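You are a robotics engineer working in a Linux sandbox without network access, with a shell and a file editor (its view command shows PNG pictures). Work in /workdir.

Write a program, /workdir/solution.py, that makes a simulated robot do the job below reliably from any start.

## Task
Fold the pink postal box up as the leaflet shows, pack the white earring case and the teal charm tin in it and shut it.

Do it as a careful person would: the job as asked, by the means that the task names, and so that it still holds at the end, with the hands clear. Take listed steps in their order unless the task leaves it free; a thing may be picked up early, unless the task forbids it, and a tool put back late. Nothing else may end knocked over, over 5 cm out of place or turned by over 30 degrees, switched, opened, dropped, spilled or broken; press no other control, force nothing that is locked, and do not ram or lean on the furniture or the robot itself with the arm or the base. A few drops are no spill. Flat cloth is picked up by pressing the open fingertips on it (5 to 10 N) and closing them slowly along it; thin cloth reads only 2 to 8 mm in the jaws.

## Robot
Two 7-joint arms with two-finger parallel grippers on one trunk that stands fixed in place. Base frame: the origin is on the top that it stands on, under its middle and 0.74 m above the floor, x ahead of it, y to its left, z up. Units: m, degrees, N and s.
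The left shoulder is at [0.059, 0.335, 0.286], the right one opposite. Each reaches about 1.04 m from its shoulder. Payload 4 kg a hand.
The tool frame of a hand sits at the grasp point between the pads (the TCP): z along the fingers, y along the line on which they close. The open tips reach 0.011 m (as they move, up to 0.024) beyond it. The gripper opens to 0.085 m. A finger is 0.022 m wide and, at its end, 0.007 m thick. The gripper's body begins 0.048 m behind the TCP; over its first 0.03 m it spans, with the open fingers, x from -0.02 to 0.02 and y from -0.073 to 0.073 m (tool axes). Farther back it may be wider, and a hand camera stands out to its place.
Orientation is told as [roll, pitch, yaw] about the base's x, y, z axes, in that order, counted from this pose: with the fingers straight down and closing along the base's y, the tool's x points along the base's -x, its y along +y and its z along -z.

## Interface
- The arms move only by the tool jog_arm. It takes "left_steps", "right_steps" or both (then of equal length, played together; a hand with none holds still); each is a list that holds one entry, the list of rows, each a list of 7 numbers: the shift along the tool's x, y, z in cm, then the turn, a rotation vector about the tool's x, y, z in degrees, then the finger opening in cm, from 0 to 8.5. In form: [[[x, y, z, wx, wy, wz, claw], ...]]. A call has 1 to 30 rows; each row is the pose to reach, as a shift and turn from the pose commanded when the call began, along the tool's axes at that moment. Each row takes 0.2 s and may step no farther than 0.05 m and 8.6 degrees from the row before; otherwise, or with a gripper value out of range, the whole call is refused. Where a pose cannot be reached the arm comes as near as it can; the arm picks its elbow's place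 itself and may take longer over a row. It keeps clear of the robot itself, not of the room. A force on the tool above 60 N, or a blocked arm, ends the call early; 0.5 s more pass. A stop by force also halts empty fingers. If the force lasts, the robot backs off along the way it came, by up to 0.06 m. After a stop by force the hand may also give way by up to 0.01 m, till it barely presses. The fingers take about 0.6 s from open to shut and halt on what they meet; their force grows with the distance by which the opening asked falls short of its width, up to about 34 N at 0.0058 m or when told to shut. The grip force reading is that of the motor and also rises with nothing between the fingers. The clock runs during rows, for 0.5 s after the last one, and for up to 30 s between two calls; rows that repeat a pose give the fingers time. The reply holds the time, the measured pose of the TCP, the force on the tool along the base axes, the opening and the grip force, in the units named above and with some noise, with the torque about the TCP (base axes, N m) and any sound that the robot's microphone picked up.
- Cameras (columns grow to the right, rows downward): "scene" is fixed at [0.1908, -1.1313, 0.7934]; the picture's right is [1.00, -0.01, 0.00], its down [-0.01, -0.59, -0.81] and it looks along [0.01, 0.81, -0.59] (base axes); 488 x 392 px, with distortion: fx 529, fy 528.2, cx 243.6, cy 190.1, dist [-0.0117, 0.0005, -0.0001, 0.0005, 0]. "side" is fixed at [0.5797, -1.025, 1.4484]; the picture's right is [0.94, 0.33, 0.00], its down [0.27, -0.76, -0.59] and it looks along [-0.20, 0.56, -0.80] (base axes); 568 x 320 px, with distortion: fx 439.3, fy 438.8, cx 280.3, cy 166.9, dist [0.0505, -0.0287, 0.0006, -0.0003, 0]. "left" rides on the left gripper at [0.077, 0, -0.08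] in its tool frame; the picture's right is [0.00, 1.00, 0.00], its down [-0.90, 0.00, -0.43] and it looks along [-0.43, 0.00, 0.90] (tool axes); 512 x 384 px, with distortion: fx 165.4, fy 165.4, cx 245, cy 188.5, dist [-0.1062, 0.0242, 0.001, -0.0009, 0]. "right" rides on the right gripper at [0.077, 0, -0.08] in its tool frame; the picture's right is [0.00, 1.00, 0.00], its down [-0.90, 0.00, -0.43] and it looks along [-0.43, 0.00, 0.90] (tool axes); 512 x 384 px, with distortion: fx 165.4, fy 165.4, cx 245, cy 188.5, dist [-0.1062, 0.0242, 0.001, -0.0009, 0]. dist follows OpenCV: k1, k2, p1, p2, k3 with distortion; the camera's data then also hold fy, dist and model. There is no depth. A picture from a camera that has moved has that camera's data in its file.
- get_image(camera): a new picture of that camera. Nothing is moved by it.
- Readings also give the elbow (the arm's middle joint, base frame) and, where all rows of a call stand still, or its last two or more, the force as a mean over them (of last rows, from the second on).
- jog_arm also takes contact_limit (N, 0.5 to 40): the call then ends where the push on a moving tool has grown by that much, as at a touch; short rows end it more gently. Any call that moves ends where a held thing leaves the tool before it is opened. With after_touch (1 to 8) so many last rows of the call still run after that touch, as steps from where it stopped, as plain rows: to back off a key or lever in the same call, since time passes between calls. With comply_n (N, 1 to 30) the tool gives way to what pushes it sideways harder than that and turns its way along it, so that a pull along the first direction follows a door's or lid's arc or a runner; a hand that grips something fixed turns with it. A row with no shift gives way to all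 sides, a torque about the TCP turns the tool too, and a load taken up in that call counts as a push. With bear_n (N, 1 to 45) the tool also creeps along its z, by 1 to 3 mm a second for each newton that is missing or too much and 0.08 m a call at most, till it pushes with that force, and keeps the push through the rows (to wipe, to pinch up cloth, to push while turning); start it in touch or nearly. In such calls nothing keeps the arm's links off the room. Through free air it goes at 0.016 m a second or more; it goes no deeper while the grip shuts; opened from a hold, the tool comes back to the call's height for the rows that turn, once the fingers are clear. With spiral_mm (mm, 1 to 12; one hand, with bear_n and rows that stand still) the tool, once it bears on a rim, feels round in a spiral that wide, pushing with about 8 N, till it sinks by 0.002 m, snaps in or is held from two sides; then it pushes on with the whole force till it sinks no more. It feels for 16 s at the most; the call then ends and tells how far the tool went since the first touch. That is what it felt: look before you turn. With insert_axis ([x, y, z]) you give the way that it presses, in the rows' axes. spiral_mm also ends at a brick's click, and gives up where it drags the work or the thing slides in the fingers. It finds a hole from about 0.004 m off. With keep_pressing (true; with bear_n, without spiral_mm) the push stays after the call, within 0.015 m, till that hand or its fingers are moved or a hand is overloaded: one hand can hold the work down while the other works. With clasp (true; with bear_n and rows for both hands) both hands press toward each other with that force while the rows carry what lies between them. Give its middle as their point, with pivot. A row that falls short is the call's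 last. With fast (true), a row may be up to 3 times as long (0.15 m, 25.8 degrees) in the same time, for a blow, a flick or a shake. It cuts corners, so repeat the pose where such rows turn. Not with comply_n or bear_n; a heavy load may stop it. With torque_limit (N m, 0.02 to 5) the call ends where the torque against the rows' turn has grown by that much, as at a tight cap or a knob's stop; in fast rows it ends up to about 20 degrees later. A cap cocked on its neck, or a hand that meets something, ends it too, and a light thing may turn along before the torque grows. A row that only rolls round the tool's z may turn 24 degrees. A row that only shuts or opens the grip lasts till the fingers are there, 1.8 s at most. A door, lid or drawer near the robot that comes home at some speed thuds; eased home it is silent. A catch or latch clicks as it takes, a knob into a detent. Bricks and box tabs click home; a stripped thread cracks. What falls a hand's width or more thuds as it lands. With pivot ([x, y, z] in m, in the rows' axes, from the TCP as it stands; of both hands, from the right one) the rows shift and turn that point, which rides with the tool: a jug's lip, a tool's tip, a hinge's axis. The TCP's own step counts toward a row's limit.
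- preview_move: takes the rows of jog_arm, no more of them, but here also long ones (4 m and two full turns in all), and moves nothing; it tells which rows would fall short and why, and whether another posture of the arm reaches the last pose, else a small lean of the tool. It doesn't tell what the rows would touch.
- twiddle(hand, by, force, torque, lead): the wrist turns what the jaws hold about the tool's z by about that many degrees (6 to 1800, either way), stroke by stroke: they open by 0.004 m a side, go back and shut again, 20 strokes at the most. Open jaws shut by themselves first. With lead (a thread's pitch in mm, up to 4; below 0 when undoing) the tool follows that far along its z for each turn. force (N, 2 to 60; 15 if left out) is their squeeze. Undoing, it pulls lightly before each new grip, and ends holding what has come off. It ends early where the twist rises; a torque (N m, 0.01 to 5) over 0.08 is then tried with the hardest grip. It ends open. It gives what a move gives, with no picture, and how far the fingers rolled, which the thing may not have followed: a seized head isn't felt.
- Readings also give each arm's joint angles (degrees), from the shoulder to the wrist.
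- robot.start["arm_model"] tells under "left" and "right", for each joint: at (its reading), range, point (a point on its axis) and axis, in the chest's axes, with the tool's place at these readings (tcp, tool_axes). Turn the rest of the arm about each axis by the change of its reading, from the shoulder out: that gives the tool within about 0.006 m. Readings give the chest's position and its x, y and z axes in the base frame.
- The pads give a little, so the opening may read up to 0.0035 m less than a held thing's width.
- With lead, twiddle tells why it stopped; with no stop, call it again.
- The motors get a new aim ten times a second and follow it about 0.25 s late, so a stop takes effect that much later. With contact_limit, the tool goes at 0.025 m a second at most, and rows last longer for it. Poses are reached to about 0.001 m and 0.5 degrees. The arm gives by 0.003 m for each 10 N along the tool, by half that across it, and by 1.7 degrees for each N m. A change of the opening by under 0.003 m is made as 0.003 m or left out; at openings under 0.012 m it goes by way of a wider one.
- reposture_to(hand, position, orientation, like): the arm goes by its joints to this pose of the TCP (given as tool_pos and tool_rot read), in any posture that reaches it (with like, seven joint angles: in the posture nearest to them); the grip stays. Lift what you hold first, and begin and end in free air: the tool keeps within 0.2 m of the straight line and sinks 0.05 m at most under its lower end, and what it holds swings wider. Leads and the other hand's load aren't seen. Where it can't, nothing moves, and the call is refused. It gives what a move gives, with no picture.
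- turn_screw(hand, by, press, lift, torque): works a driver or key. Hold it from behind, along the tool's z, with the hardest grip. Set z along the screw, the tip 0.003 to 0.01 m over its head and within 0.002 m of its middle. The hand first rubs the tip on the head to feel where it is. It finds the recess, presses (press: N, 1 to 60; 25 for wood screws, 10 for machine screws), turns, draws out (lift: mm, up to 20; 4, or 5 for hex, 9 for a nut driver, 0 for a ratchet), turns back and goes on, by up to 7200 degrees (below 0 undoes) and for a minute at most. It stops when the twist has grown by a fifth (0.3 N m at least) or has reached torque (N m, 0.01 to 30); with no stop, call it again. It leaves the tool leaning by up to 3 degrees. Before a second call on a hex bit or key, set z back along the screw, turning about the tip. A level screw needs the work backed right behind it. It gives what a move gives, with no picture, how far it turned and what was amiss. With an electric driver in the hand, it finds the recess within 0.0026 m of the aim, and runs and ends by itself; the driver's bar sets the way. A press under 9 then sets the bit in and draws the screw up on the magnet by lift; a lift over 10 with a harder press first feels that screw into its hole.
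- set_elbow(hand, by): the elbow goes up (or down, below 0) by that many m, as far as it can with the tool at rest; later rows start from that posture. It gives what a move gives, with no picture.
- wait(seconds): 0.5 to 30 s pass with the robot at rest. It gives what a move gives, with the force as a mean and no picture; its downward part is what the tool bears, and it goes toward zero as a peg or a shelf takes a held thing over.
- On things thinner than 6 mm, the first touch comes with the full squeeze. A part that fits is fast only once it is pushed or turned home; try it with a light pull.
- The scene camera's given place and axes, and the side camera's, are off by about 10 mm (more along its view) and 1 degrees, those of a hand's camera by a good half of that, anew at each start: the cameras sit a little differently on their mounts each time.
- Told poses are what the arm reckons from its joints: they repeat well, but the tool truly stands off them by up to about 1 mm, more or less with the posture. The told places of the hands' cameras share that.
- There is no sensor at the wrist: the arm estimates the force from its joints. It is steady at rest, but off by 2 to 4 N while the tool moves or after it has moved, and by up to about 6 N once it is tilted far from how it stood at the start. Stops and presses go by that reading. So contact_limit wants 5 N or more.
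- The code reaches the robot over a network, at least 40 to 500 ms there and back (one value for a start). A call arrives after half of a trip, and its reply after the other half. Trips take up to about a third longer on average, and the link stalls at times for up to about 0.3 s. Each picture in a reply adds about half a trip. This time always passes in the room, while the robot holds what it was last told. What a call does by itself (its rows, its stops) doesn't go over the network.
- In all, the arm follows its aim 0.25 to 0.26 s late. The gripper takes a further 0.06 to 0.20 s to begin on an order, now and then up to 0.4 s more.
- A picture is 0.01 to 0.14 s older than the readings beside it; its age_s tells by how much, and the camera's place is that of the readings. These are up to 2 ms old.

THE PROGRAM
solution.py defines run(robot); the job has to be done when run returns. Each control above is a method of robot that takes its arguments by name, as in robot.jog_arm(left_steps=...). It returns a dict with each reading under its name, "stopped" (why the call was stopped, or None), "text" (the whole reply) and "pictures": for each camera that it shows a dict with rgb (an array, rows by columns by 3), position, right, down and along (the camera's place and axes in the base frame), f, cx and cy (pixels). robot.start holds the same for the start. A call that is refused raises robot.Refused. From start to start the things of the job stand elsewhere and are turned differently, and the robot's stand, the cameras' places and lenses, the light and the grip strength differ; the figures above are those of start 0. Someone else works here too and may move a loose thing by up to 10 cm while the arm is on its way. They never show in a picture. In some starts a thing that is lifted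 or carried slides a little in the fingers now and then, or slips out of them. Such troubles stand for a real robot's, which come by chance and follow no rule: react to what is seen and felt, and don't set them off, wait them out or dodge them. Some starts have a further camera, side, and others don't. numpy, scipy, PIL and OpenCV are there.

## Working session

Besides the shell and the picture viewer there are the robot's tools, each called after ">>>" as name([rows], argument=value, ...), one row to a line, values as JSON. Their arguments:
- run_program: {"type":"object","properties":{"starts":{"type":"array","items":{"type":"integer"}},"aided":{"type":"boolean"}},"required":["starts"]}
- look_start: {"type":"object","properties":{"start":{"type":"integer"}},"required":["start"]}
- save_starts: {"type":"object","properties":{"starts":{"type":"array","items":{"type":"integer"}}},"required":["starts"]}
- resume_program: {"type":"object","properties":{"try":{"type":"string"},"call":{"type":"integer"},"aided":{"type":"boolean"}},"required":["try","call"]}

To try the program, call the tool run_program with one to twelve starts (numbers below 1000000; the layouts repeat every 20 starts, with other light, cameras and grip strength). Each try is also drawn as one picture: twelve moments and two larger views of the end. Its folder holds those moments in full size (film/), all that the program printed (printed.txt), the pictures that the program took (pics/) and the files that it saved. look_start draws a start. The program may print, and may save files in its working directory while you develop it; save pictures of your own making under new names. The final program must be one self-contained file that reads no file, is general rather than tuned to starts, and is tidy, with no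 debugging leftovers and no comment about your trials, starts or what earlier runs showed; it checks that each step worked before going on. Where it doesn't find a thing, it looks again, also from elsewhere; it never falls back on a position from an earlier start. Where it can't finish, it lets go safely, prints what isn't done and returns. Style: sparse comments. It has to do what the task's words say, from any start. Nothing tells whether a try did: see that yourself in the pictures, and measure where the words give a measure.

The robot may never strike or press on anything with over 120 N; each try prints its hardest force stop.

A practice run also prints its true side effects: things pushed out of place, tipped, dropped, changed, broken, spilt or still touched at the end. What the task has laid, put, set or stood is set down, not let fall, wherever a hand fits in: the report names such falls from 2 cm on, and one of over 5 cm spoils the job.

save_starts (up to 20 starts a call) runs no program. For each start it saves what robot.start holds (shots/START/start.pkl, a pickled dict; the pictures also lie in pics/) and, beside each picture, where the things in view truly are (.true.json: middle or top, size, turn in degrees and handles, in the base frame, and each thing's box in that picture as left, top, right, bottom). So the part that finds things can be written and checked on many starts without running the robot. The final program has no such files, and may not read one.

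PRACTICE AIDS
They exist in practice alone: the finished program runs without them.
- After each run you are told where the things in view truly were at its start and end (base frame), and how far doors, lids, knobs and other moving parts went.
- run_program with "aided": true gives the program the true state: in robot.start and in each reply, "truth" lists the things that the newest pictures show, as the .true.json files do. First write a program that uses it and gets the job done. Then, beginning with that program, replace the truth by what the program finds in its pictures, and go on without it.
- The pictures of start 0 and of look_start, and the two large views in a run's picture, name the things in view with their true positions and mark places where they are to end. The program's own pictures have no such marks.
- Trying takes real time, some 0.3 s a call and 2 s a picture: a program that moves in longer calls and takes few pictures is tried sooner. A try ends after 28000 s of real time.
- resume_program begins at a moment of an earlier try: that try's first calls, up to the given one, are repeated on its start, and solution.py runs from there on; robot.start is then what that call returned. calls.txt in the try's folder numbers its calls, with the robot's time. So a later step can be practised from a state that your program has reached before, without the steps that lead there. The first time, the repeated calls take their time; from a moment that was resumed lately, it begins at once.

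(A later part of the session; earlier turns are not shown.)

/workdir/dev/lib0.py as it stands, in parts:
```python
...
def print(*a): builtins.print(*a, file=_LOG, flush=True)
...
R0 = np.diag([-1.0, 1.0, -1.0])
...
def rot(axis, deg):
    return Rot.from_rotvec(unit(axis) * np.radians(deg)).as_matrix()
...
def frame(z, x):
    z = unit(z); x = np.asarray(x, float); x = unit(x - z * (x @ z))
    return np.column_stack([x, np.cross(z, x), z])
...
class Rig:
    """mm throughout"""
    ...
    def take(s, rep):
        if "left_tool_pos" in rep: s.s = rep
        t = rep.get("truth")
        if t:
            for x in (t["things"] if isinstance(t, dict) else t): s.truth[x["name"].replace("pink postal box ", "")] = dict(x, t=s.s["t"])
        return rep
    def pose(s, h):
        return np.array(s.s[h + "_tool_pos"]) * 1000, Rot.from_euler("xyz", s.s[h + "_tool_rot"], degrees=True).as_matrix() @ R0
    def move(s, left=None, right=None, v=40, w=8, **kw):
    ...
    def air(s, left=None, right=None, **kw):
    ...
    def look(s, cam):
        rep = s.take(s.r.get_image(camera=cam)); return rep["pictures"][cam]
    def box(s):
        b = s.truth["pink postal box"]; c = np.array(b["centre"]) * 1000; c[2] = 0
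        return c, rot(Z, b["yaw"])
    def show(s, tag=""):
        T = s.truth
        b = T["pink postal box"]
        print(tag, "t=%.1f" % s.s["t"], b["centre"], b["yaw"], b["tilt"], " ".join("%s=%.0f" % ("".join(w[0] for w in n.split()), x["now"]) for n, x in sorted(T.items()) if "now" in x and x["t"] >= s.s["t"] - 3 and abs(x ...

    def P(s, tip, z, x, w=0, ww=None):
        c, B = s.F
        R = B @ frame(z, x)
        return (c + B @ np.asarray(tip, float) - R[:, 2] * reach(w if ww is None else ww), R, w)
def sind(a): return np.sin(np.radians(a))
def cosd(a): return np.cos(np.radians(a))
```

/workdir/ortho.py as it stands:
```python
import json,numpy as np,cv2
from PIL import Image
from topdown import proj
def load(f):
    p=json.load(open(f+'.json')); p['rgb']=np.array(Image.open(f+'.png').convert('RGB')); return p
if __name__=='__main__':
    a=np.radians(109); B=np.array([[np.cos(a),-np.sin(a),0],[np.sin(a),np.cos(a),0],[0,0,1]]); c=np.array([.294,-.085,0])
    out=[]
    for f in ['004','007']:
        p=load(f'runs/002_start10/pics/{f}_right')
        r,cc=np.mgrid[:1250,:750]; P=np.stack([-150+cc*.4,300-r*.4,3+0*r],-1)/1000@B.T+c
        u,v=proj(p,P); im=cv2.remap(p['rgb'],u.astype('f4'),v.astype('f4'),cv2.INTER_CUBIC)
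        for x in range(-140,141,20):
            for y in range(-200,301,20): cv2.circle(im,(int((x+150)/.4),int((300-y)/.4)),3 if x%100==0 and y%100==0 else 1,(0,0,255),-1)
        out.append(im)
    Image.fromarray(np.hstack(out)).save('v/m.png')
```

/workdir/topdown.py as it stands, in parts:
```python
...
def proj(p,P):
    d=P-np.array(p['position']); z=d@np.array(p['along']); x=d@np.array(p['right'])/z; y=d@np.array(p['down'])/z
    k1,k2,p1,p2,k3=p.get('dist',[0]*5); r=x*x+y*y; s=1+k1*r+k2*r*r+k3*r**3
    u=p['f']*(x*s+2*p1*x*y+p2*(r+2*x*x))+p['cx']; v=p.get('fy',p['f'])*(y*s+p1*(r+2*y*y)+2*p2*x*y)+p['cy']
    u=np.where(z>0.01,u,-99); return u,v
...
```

View /workdir/v/m.png

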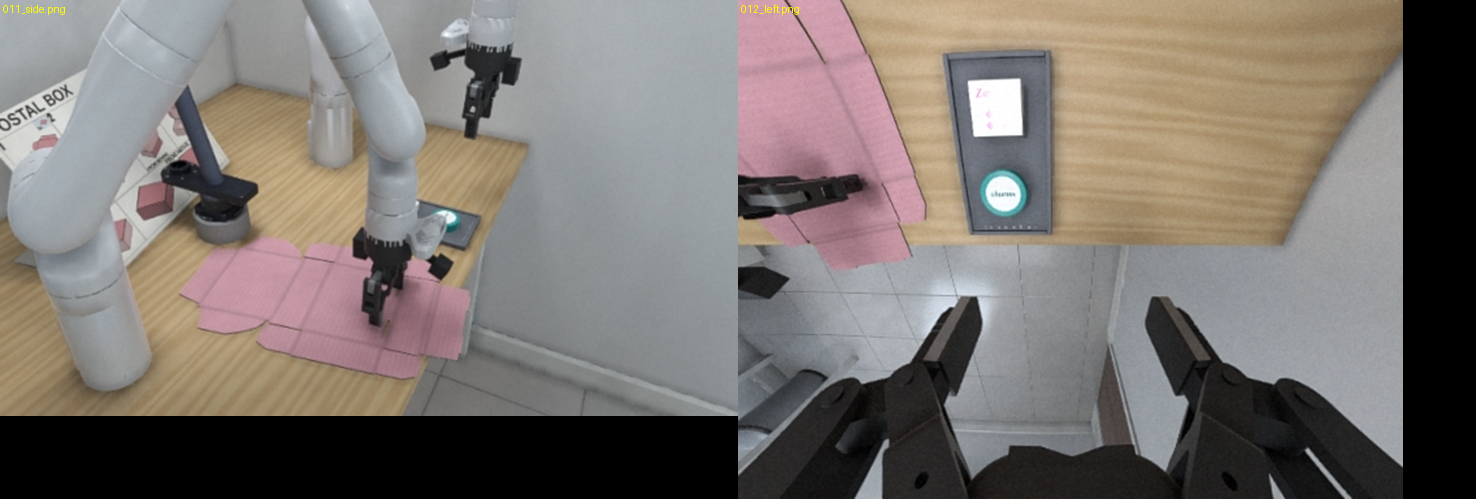

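```bash
cd /workdir
cat > dev/e.py <<'E'
def run(robot):
    g = Rig(robot); g.F = g.box(); P = g.P
    # left camera looks level toward -y at the right hand
    RL = frame([0, -cosd(25.5), sind(25.5)], [0, 0, 1])
    RL = frame([0, -1, 0], [0, 0, 1])
    g.air(right=(np.array([430, -150, 150.]), R0, 0))
    rp = Rot.from_matrix(RL @ R0.T).as_euler("xyz", degrees=True)
    t0 = g.s["t"]; rep = g.take(robot.reposture_to(hand="left", position=[0.43, -0.02, 0.18], orientation=list(rp))); print(rep["text"]); g.cmd["left"] = g.pose("left"); print(t0)
    g.look("left"); print(g.pose("right"))
    g.air(right=(np.array([430, -150, 200.]), rot(Z, -90) @ R0, 0)); g.look("left"); print(g.pose("right"))
    g.air(right=(np.array([400, -250, 200.]), R0, 0))
    g.take(robot.reposture_to(hand="left", position=[0.35, 0.1, 0.18], orientation=[0, 0, 0], like=[30, 30, 0, 110, 0, 40, 120])); g.cmd["left"] = g.pose("left"); print(g.s["left_joint angles"], g.s["t"])
    g.air(left=P([0, 30, 20], -Z, Y))
    g.move(left=P([0, 30, -1], -Z, Y)); g.show("press")
    g.F = (g.F[0] + [-20, 40, 0], g.F[1])
    g.move(left=P([0, 30, -1], -Z, Y), v=8); g.show("drag")
    g.move(left=P([0, 30, 30], -Z, Y)); g.F = g.box()
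    g.air(left=P([115, -30, 20], -Z, Y), right=P([-115, -30, 20], -Z, Y))
    g.move(left=P([115, -30, 0], -Z, Y), right=P([-115, -30, 0], -Z, Y)); g.show("press2")
    g.F = (np.array([280, -50, 0.]), rot(Z, 90))
    g.move(left=P([115, -30, 0], -Z, Y), right=P([-115, -30, 0], -Z, Y), v=8); g.show("drag2")
    g.move(left=P([115, -30, 50], -Z, Y), right=P([-115, -30, 50], -Z, Y)); g.show("up")
E
cat dev/lib0.py dev/e.py > solution.py
```

```text
(no output)
```

>>> run_program(starts=[10], aided=true)

```text
start 10: the program ran to its end; ended at 37 s after 15 calls; force stops 1, the hardest at 60 N; side effects: none; picture: runs/014_start10/film.png
truly, at the start (base frame, m): pink postal box middle [0.294, -0.085, 0.002], turned 109.0 degrees; white earring case middle [0.286, 0.159, 0.017], turned 92.0 degrees; pink postal box inside top [0.292, -0.085, 0.003], turned 109.0 degrees; teal charm tin middle [0.374, 0.161, 0.017], turned 92.0 degrees; order board middle [0.331, 0.16, 0.006], turned 92.0 degrees; pink postal box left front ear middle [0.417, -0.155, 0.002], turned to -0.0 degrees (shut 90.0, open 0.0); pink postal box right front ear middle [0.346, 0.047, 0.002], turned to -0.0 degrees (shut 90.0, open 0.0); pink postal box left side middle [0.329, -0.186, 0.002], turned to -0.0 degrees (shut 90.0, open 0.0); pink postal box inner wall middle [0.435, -0.036, 0.002], turned to -0.0 degrees (shut 90.0, open 0.0); pink postal box wall top middle [0.409, -0.045, 0.002], turned to -0.0 degrees (shut 90.0, open 0.0); pink postal box front wall middle [0.381, -0.054, 0.002], turned to -0.0 degrees (shut 90.0, open 0.0); pink postal box right side middle [0.259, 0.017, 0.002], turned to -0.0 degrees (shut 90.0, open 0.0); pink postal box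 left back ear middle [0.242, -0.216, 0.002], turned to 0.0 degrees (shut 90.0, open 0.0); pink postal box back wall middle [0.207, -0.115, 0.002], turned to -0.0 degrees (shut 90.0, open 0.0); pink postal box right back ear middle [0.172, -0.014, 0.002], turned to 0.0 degrees (shut 90.0, open 0.0)
truly, at the end (base frame, m): pink postal box middle [0.278, -0.054, 0.002], turned 100.0 degrees; white earring case middle [0.286, 0.159, 0.017], turned 92.0 degrees; pink postal box inside top [0.277, -0.054, 0.003], turned 100.0 degrees; teal charm tin middle [0.374, 0.161, 0.017], turned 92.0 degrees; pink postal box left side middle [0.297, -0.159, 0.002], turned to -0.0 degrees (shut 90.0, open 0.0); pink postal box right front ear middle [0.351, 0.068, 0.002], turned to 0.7 degrees (shut 90.0, open 0.0); pink postal box right side middle [0.26, 0.052, 0.002], turned to -0.0 degrees (shut 90.0, open 0.0); pink postal box left front ear middle [0.388, -0.143, 0.002], turned to 0.2 degrees (shut 90.0, open 0.0); order board middle [0.331, 0.16, 0.006], turned 92.0 degrees; pink postal box left back ear middle [0.206, -0.175, 0.002], turned to 0.1 degrees (shut 90.0, open 0.0); pink postal box front wall middle [0.369, -0.038, 0.002], turned to 0.1 degrees (shut 90.0, open 0.0); pink postal box wall top middle [0.398, -0.033, 0.002], turned to 0.0 degrees (shut 90.0, open 0.0); pink postal box right back ear middle [0.169, 0.036, 0.002], turned to 0.5 degrees (shut 90.0, open 0.0); pink postal box inner wall middle [0.426, -0.028, 0.002], turned to -0.0 degrees (shut 90.0, open 0.0); pink postal box back wall middle [0.187, -0.07, 0.002], turned to -0.0 degrees (shut 90.0, open 0.0); pink postal box left lid wing middle [0.115, -0.18, 0.002], turned to 0.0 degrees (shut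 90.0, open 0.0)
truly, parts that move: pink postal box left front ear turns from 90 (shut) to 0 (open) degrees: -0 at the start, -0 to 0.2 on the way, 0.2 at the end; pink postal box right front ear turns from 90 (shut) to 0 (open) degrees: -0 at the start, -0 to 0.7 on the way, 0.7 at the end; pink postal box left side turns from 90 (shut) to 0 (open) degrees: -0 at the start, -0 to 0.1 on the way, -0 at the end; pink postal box inner wall turns from 90 (shut) to 0 (open) degrees: -0 at the start, -0 to -0 on the way, -0 at the end; pink postal box wall top turns from 90 (shut) to 0 (open) degrees: -0 at the start, -0 to -0 on the way, 0 at the end; pink postal box front wall turns from 90 (shut) to 0 (open) degrees: -0 at the start, -0 to 0.1 on the way, 0.1 at the end; pink postal box right side turns from 90 (shut) to 0 (open) degrees: -0 at the start, -0 to 0.1 on the way, -0 at the end; pink postal box left back ear turns from 90 (shut) to 0 (open) degrees: 0 at the start, 0 to 0.1 on the way, 0.1 at the end
<frozen runpy>:88: UserWarning: Gimbal lock detected. Setting third angle to zero since it is not possible to uniquely determine all angles.
```

```bash
cd /workdir; d=$(ls -d runs/* | tail -1); cat $d/log.txt | grep -v "^right_\|^chest\|^  *\[" | cut -c1-200; tail -1 $d/calls.txt; python3 - $d <<'E'
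import sys,glob,numpy as np,cv2
from PIL import Image
from ortho import load,proj
fs=sorted(glob.glob(sys.argv[1]+'/pics/*left.png'))[1:]
out=[]
for f,z0 in zip(fs,(126,176)):
    p=load(f[:-4]); r,c=np.mgrid[:800,:750]
    P=np.stack([430-125+c/3,-150+0*r,z0+250-r/3],-1)/1000
    u,v=proj(p,P); im=cv2.remap(p['rgb'],u.astype('f4'),v.astype('f4'),cv2.INTER_CUBIC); im=(255*(im/255)**.6).astype('u1')
    for x in range(-120,121,10):
        for z in range(0,250,10): cv2.circle(im,(int((x+125)*3),int((250-z)*3)),3 if x%50==0 and z%50==0 else 1,(255,0,0),-1)
    out.append(im)
Image.fromarray(np.hstack(out)).save('v/m.png')
E
```

```text
t: 9.5
left_tool_pos: [0.4304, -0.02, 0.18]
left_tool_rot: [-91.1, 89.9, -1.1]
left_force: [1.2, 1.9, -3.0]
left_moment: [0.06, 0.18, -0.37]
left_gripper_width: 0.0853
left_finger_force: 0.0
left_joint angles: [-20.7, 70.0, -37.7, 117.4, 95.4, -54.9, -0.7]
left_elbow: [0.426, 0.4759, 0.4341]
1.9
(array([ 429.9, -150.3,  150.4]), array([[-1.,  0., -0.],
(array([ 430.2, -149.8,  199.8]), array([[ 0.,  1., -0.],
[25.7, 18.4, -16.2, 111.1, 6.7, 51.3, 134.9] 24.4
press t=27.5 [0.294, -0.085, 0.002] 109.0 0  FL [1.6, 4.7, 5.6] FR [-0.2, 0.4, -1.3]
drag t=29.5 [0.28, -0.058, 0.002] 110.0 0  FL [2.0, -0.9, 3.4] FR [-0.1, 0.5, -1.2]
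  stopped: stopped in row 1 (left hand): the force on the tool passed its limit at 60 N (the readings are from after the stop); the commanded pose is now the measured one
press2 t=33.6 [0.28, -0.058, 0.002] 110.0 0 rfe=1 FL [1.4, 2.0, -0.7] FR [-1.2, 0.1, 1.4]
  TXT ['stops so far: 1, the hardest at 60 N']
drag2 t=35.7 [0.278, -0.054, 0.002] 100.0 0 rfe=1 FL [-3.5, 0.3, 6.4] FR [2.2, 1.5, 6.7]
  TXT ['stops so far: 1, the hardest at 60 N']
up t=36.9 [0.278, -0.054, 0.002] 100.0 0 rfe=1 FL [0.2, 2.4, -2.8] FR [0.4, 0.9, -0.8]
15 36.9 s jog_arm
```

View /workdir/v/m.png

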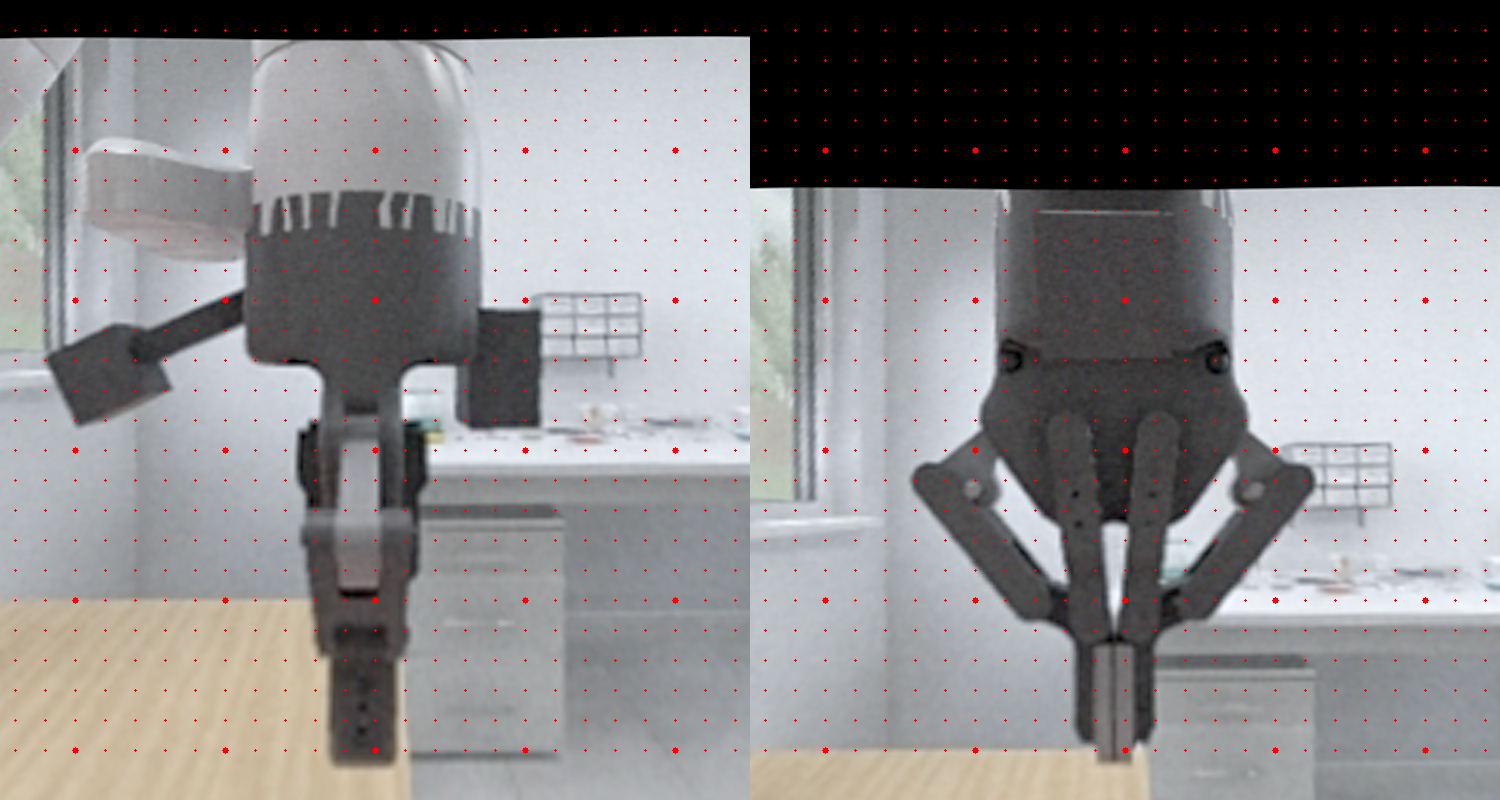

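```bash
cd /workdir && ls && cat dev/lib0.py && cat dev/e.py && cat tools_truth.py topdown.py ortho.py mont.py
```

```text
dev
mont.py
ortho.py
pics
runs
shots
solution.py
start0
tools_truth.py
topdown.py
v
import numpy as np, pickle, builtins
_LOG = open("log.txt", "w")
def print(*a): builtins.print(*a, file=_LOG, flush=True)
from scipy.spatial.transform import Rotation as Rot
np.set_printoptions(precision=1, suppress=True, linewidth=200)
R0 = np.diag([-1.0, 1.0, -1.0])
HANDS = ("left", "right")
def unit(v):
    v = np.asarray(v, float); return v / np.linalg.norm(v)
def rot(axis, deg):
    return Rot.from_rotvec(unit(axis) * np.radians(deg)).as_matrix()
X, Y, Z = np.eye(3)
def frame(z, x):
    z = unit(z); x = np.asarray(x, float); x = unit(x - z * (x @ z))
    return np.column_stack([x, np.cross(z, x), z])
def reach(w):
    return 11.0 + np.sqrt(57.5**2 - (w / 2 - 5.6)**2) - 44.0
class Rig:
    """mm throughout"""
    def __init__(s, robot):
        s.r = robot; s.s = robot.start; s.truth = {}
        s.take(robot.start)
        s.cmd = {h: s.pose(h) for h in HANDS}
        s.grip = {h: (min(85, s.s[h + "_gripper_width"] * 1000) if s.s[h+"_finger_force"]<3 else 0) for h in HANDS}
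    def take(s, rep):
        if "left_tool_pos" in rep: s.s = rep
        t = rep.get("truth")
        if t:
            for x in (t["things"] if isinstance(t, dict) else t): s.truth[x["name"].replace("pink postal box ", "")] = dict(x, t=s.s["t"])
        return rep
    def pose(s, h):
        return np.array(s.s[h + "_tool_pos"]) * 1000, Rot.from_euler("xyz", s.s[h + "_tool_rot"], degrees=True).as_matrix() @ R0
    def move(s, left=None, right=None, v=40, w=8, **kw):
        ways = {h: (x if isinstance(x, list) else [x]) for h, x in (("left", left), ("right", right)) if x is not None}
        rows = {h: [] for h in ways}; last = {h: s.cmd[h] + (s.grip[h],) for h in ways}
        for k in range(max(len(x) for x in ways.values())):
            nxt = {h: ways[h][min(k, len(ways[h]) - 1)] for h in ways}
            rv = {h: Rot.from_matrix(last[h][1].T @ nxt[h][1]).as_rotvec() for h in ways}
            n = max(max(1, int(np.ceil(np.linalg.norm(nxt[h][0] - last[h][0]) / v)), int(np.ceil(np.degrees(np.linalg.norm(rv[h])) / w))) for h in ways)
            for h in ways:
                for i in range(1, n + 1):
                    f = i / n
                    rows[h].append((last[h][0] * (1 - f) + nxt[h][0] * f, last[h][1] @ Rot.from_rotvec(rv[h] * f).as_matrix(), nxt[h][2]))
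            last = nxt
        N = len(next(iter(rows.values())))
        for a in range(0, N, 30):
            args = {}
            for h in rows:
                p0, Q = s.cmd[h]
                args[h + "_steps"] = [[[*map(float, Q.T @ (p - p0) / 10), *map(float, Rot.from_matrix(Q.T @ R).as_rotvec(degrees=True)), float(g) / 10] for p, R, g in rows[h][a:a + 30]]]
            rep = s.take(s.r.jog_arm(**args, **kw))
            for h in rows:
                p, R, g = rows[h][a:a + 30][-1]
                s.cmd[h] = (p, R); s.grip[h] = g
                if rep["stopped"] or h + " hand out" in rep["text"] or "bear_n" in kw or "comply_n" in kw: s.cmd[h] = s.pose(h)
                elif np.linalg.norm(s.pose(h)[0] - p) > 5: print("  OFF", h, s.pose(h)[0] - p)
            if rep["stopped"]:
                print("  stopped:", rep["stopped"]); break
            extra = [l for l in rep["text"].split("\n") if not l.startswith(("t:", "left_", "right_", "chest", "left joints allow", "right joints allow"))]
            if extra: print("  TXT", extra)
        return rep
    def air(s, left=None, right=None, **kw):
        s.move(left, right, **kw)
        last = {}
        for h, x in (("left", left), ("right", right)):
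            if x is None: continue
            x = x[-1] if isinstance(x, list) else x
            s.cmd[h] = s.pose(h)
            if np.linalg.norm(s.cmd[h][0] - x[0]) > 1.5: last[h] = x
        if last: s.move(**last)
    def look(s, cam):
        rep = s.take(s.r.get_image(camera=cam)); return rep["pictures"][cam]
    def box(s):
        b = s.truth["pink postal box"]; c = np.array(b["centre"]) * 1000; c[2] = 0
        return c, rot(Z, b["yaw"])
    def show(s, tag=""):
        T = s.truth
        b = T["pink postal box"]
        print(tag, "t=%.1f" % s.s["t"], b["centre"], b["yaw"], b["tilt"], " ".join("%s=%.0f" % ("".join(w[0] for w in n.split()), x["now"]) for n, x in sorted(T.items()) if "now" in x and x["t"] >= s.s["t"] - 3 and abs(x["now"]) > 0.5), "FL", s.s["left_force"], "FR", s.s["right_force"])

    def P(s, tip, z, x, w=0, ww=None):
        c, B = s.F
        R = B @ frame(z, x)
        return (c + B @ np.asarray(tip, float) - R[:, 2] * reach(w if ww is None else ww), R, w)
def sind(a): return np.sin(np.radians(a))
def cosd(a): return np.cos(np.radians(a))
def run(robot):
    g = Rig(robot); g.F = g.box(); P = g.P
    # left camera looks level toward -y at the right hand
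    RL = frame([0, -cosd(25.5), sind(25.5)], [0, 0, 1])
    RL = frame([0, -1, 0], [0, 0, 1])
    g.air(right=(np.array([430, -150, 150.]), R0, 0))
    rp = Rot.from_matrix(RL @ R0.T).as_euler("xyz", degrees=True)
    t0 = g.s["t"]; rep = g.take(robot.reposture_to(hand="left", position=[0.43, -0.02, 0.18], orientation=list(rp))); print(rep["text"]); g.cmd["left"] = g.pose("left"); print(t0)
    g.look("left"); print(g.pose("right"))
    g.air(right=(np.array([430, -150, 200.]), rot(Z, -90) @ R0, 0)); g.look("left"); print(g.pose("right"))
    g.air(right=(np.array([400, -250, 200.]), R0, 0))
    g.take(robot.reposture_to(hand="left", position=[0.35, 0.1, 0.18], orientation=[0, 0, 0], like=[30, 30, 0, 110, 0, 40, 120])); g.cmd["left"] = g.pose("left"); print(g.s["left_joint angles"], g.s["t"])
    g.air(left=P([0, 30, 20], -Z, Y))
    g.move(left=P([0, 30, -1], -Z, Y)); g.show("press")
    g.F = (g.F[0] + [-20, 40, 0], g.F[1])
    g.move(left=P([0, 30, -1], -Z, Y), v=8); g.show("drag")
    g.move(left=P([0, 30, 30], -Z, Y)); g.F = g.box()
    g.air(left=P([115, -30, 20], -Z, Y), right=P([-115, -30, 20], -Z, Y))
    g.move(left=P([115, -30, 0], -Z, Y), right=P([-115, -30, 0], -Z, Y)); g.show("press2")
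    g.F = (np.array([280, -50, 0.]), rot(Z, 90))
    g.move(left=P([115, -30, 0], -Z, Y), right=P([-115, -30, 0], -Z, Y), v=8); g.show("drag2")
    g.move(left=P([115, -30, 50], -Z, Y), right=P([-115, -30, 50], -Z, Y)); g.show("up")
import json,glob,numpy as np
def truth(i):
    T={}
    for f in glob.glob(f'shots/{i}/pics/*.true.json'):
        for t in json.load(open(f))['things']: T[t['name']]=t
    return T
if __name__=='__main__':
  names=set()
  for i in range(20):
    T=truth(i); names|=set(T)
    b=T['pink postal box']
    print(i,b['centre'],b['size'],b['yaw'],'|',*[ (T[n]['centre'],T[n]['size'],T[n]['yaw']) for n in ['white earring case','teal charm tin']], T.get('pink postal box inside',{}).get('size'))
  print(names)
  for n in sorted(names):
    R=[]
    for i in range(20):
        T=truth(i)
        if n not in T: continue
        b=T['pink postal box']; c=np.array(b['centre']); c[2]=0; a=np.radians(b['yaw'])
        M=np.array([[np.cos(a),np.sin(a),0],[-np.sin(a),np.cos(a),0],[0,0,1]])
        t=T[n]
        r=list(M@(np.array(t.get('centre',t.get('top')))-c)*1000)
        if 'pivot' in t: r+=list(M@(np.array(t['pivot'])-c)*1000)+list(M@np.array(t['axis']))
        if 'handles' in t: r+=list(M@(np.array(t['handles'][0])-c)*1000)
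        R.append(r)
    L=max(len(r) for r in R); R=np.array([r for r in R if len(r)==L])
    np.set_printoptions(precision=1,suppress=True,linewidth=200)
    print(n,len(R),R.mean(0),'sd',R.std(0).max().round(1), t.get('size'),t.get('shut_open'))
import pickle,numpy as np,cv2
from PIL import Image
def proj(p,P):
    d=P-np.array(p['position']); z=d@np.array(p['along']); x=d@np.array(p['right'])/z; y=d@np.array(p['down'])/z
    k1,k2,p1,p2,k3=p.get('dist',[0]*5); r=x*x+y*y; s=1+k1*r+k2*r*r+k3*r**3
    u=p['f']*(x*s+2*p1*x*y+p2*(r+2*x*x))+p['cx']; v=p.get('fy',p['f'])*(y*s+p1*(r+2*y*y)+2*p2*x*y)+p['cy']
    u=np.where(z>0.01,u,-99); return u,v
if __name__=='__main__':
  W=np.zeros((400*4,400*5,3),np.uint8)
  for i in range(20):
    s=pickle.load(open(f'shots/{i}/start.pkl','rb'))
    r,c=np.mgrid[:400,:400]; P=np.stack([0.75-r*0.003,0.6-c*0.003,0*r],-1)
    acc=np.zeros((400,400,3));best=np.full((400,400),-1.)
    for cam in ['scene','side']:
        p=s['pictures'][cam]; u,v=proj(p,P)
        im=cv2.remap(p['rgb'],u.astype('f4'),v.astype('f4'),cv2.INTER_LINEAR)
        sat=cv2.blur(im.max(2).astype(float)-im.min(2)+5*(im.sum(2)>0),(3,3))
        m=sat>best; acc[m]=im[m]; best[m]=sat[m]
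    im=acc.astype('u1').copy()
    f=lambda x,y:(int((0.6-y)/0.003),int((0.75-x)/0.003))
    for y in (0.33,-0.33):
        cv2.circle(im,f(0.06,y),15,(0,0,255),1); cv2.circle(im,f(0.06,y),81,(0,0,255),1)
    cv2.circle(im,f(0,0),3,(255,0,0),-1)
    for x in np.arange(0,0.61,0.1):
        for y in np.arange(-0.4,0.41,0.1): cv2.circle(im,f(x,y),1,(0,0,0),-1)
    cv2.putText(im,str(i),(5,25),0,0.8,(255,255,0),2)
    W[400*(i//5):400*(i//5+1),400*(i%5):400*(i%5+1)]=im
  Image.fromarray(W).save('v/top.png')
import json,numpy as np,cv2
from PIL import Image
from topdown import proj
def load(f):
    p=json.load(open(f+'.json')); p['rgb']=np.array(Image.open(f+'.png').convert('RGB')); return p
if __name__=='__main__':
    a=np.radians(109); B=np.array([[np.cos(a),-np.sin(a),0],[np.sin(a),np.cos(a),0],[0,0,1]]); c=np.array([.294,-.085,0])
    out=[]
    for f in ['004','007']:
        p=load(f'runs/002_start10/pics/{f}_right')
        r,cc=np.mgrid[:1250,:750]; P=np.stack([-150+cc*.4,300-r*.4,3+0*r],-1)/1000@B.T+c
        u,v=proj(p,P); im=cv2.remap(p['rgb'],u.astype('f4'),v.astype('f4'),cv2.INTER_CUBIC)
        for x in range(-140,141,20):
            for y in range(-200,301,20): cv2.circle(im,(int((x+150)/.4),int((300-y)/.4)),3 if x%100==0 and y%100==0 else 1,(0,0,255),-1)
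        out.append(im)
    Image.fromarray(np.hstack(out)).save('v/m.png')
import sys
from PIL import Image, ImageDraw
# usage: mont.py out cols scale files...
out,cols,sc=sys.argv[1],int(sys.argv[2]),float(sys.argv[3]); fs=sys.argv[4:]
ims=[Image.open(f).convert('RGB') for f in fs]
ims=[i.resize((int(i.width*sc),int(i.height*sc)),Image.LANCZOS) for i in ims]
w=max(i.width for i in ims);h=max(i.height for i in ims)
W=Image.new('RGB',(w*cols,h*((len(ims)+cols-1)//cols)))
for k,i in enumerate(ims):
    ImageDraw.Draw(i).text((3,3),fs[k].split('/')[-1],fill=(255,255,0)); W.paste(i,(w*(k%cols),h*(k//cols)))
W.save(out)
```

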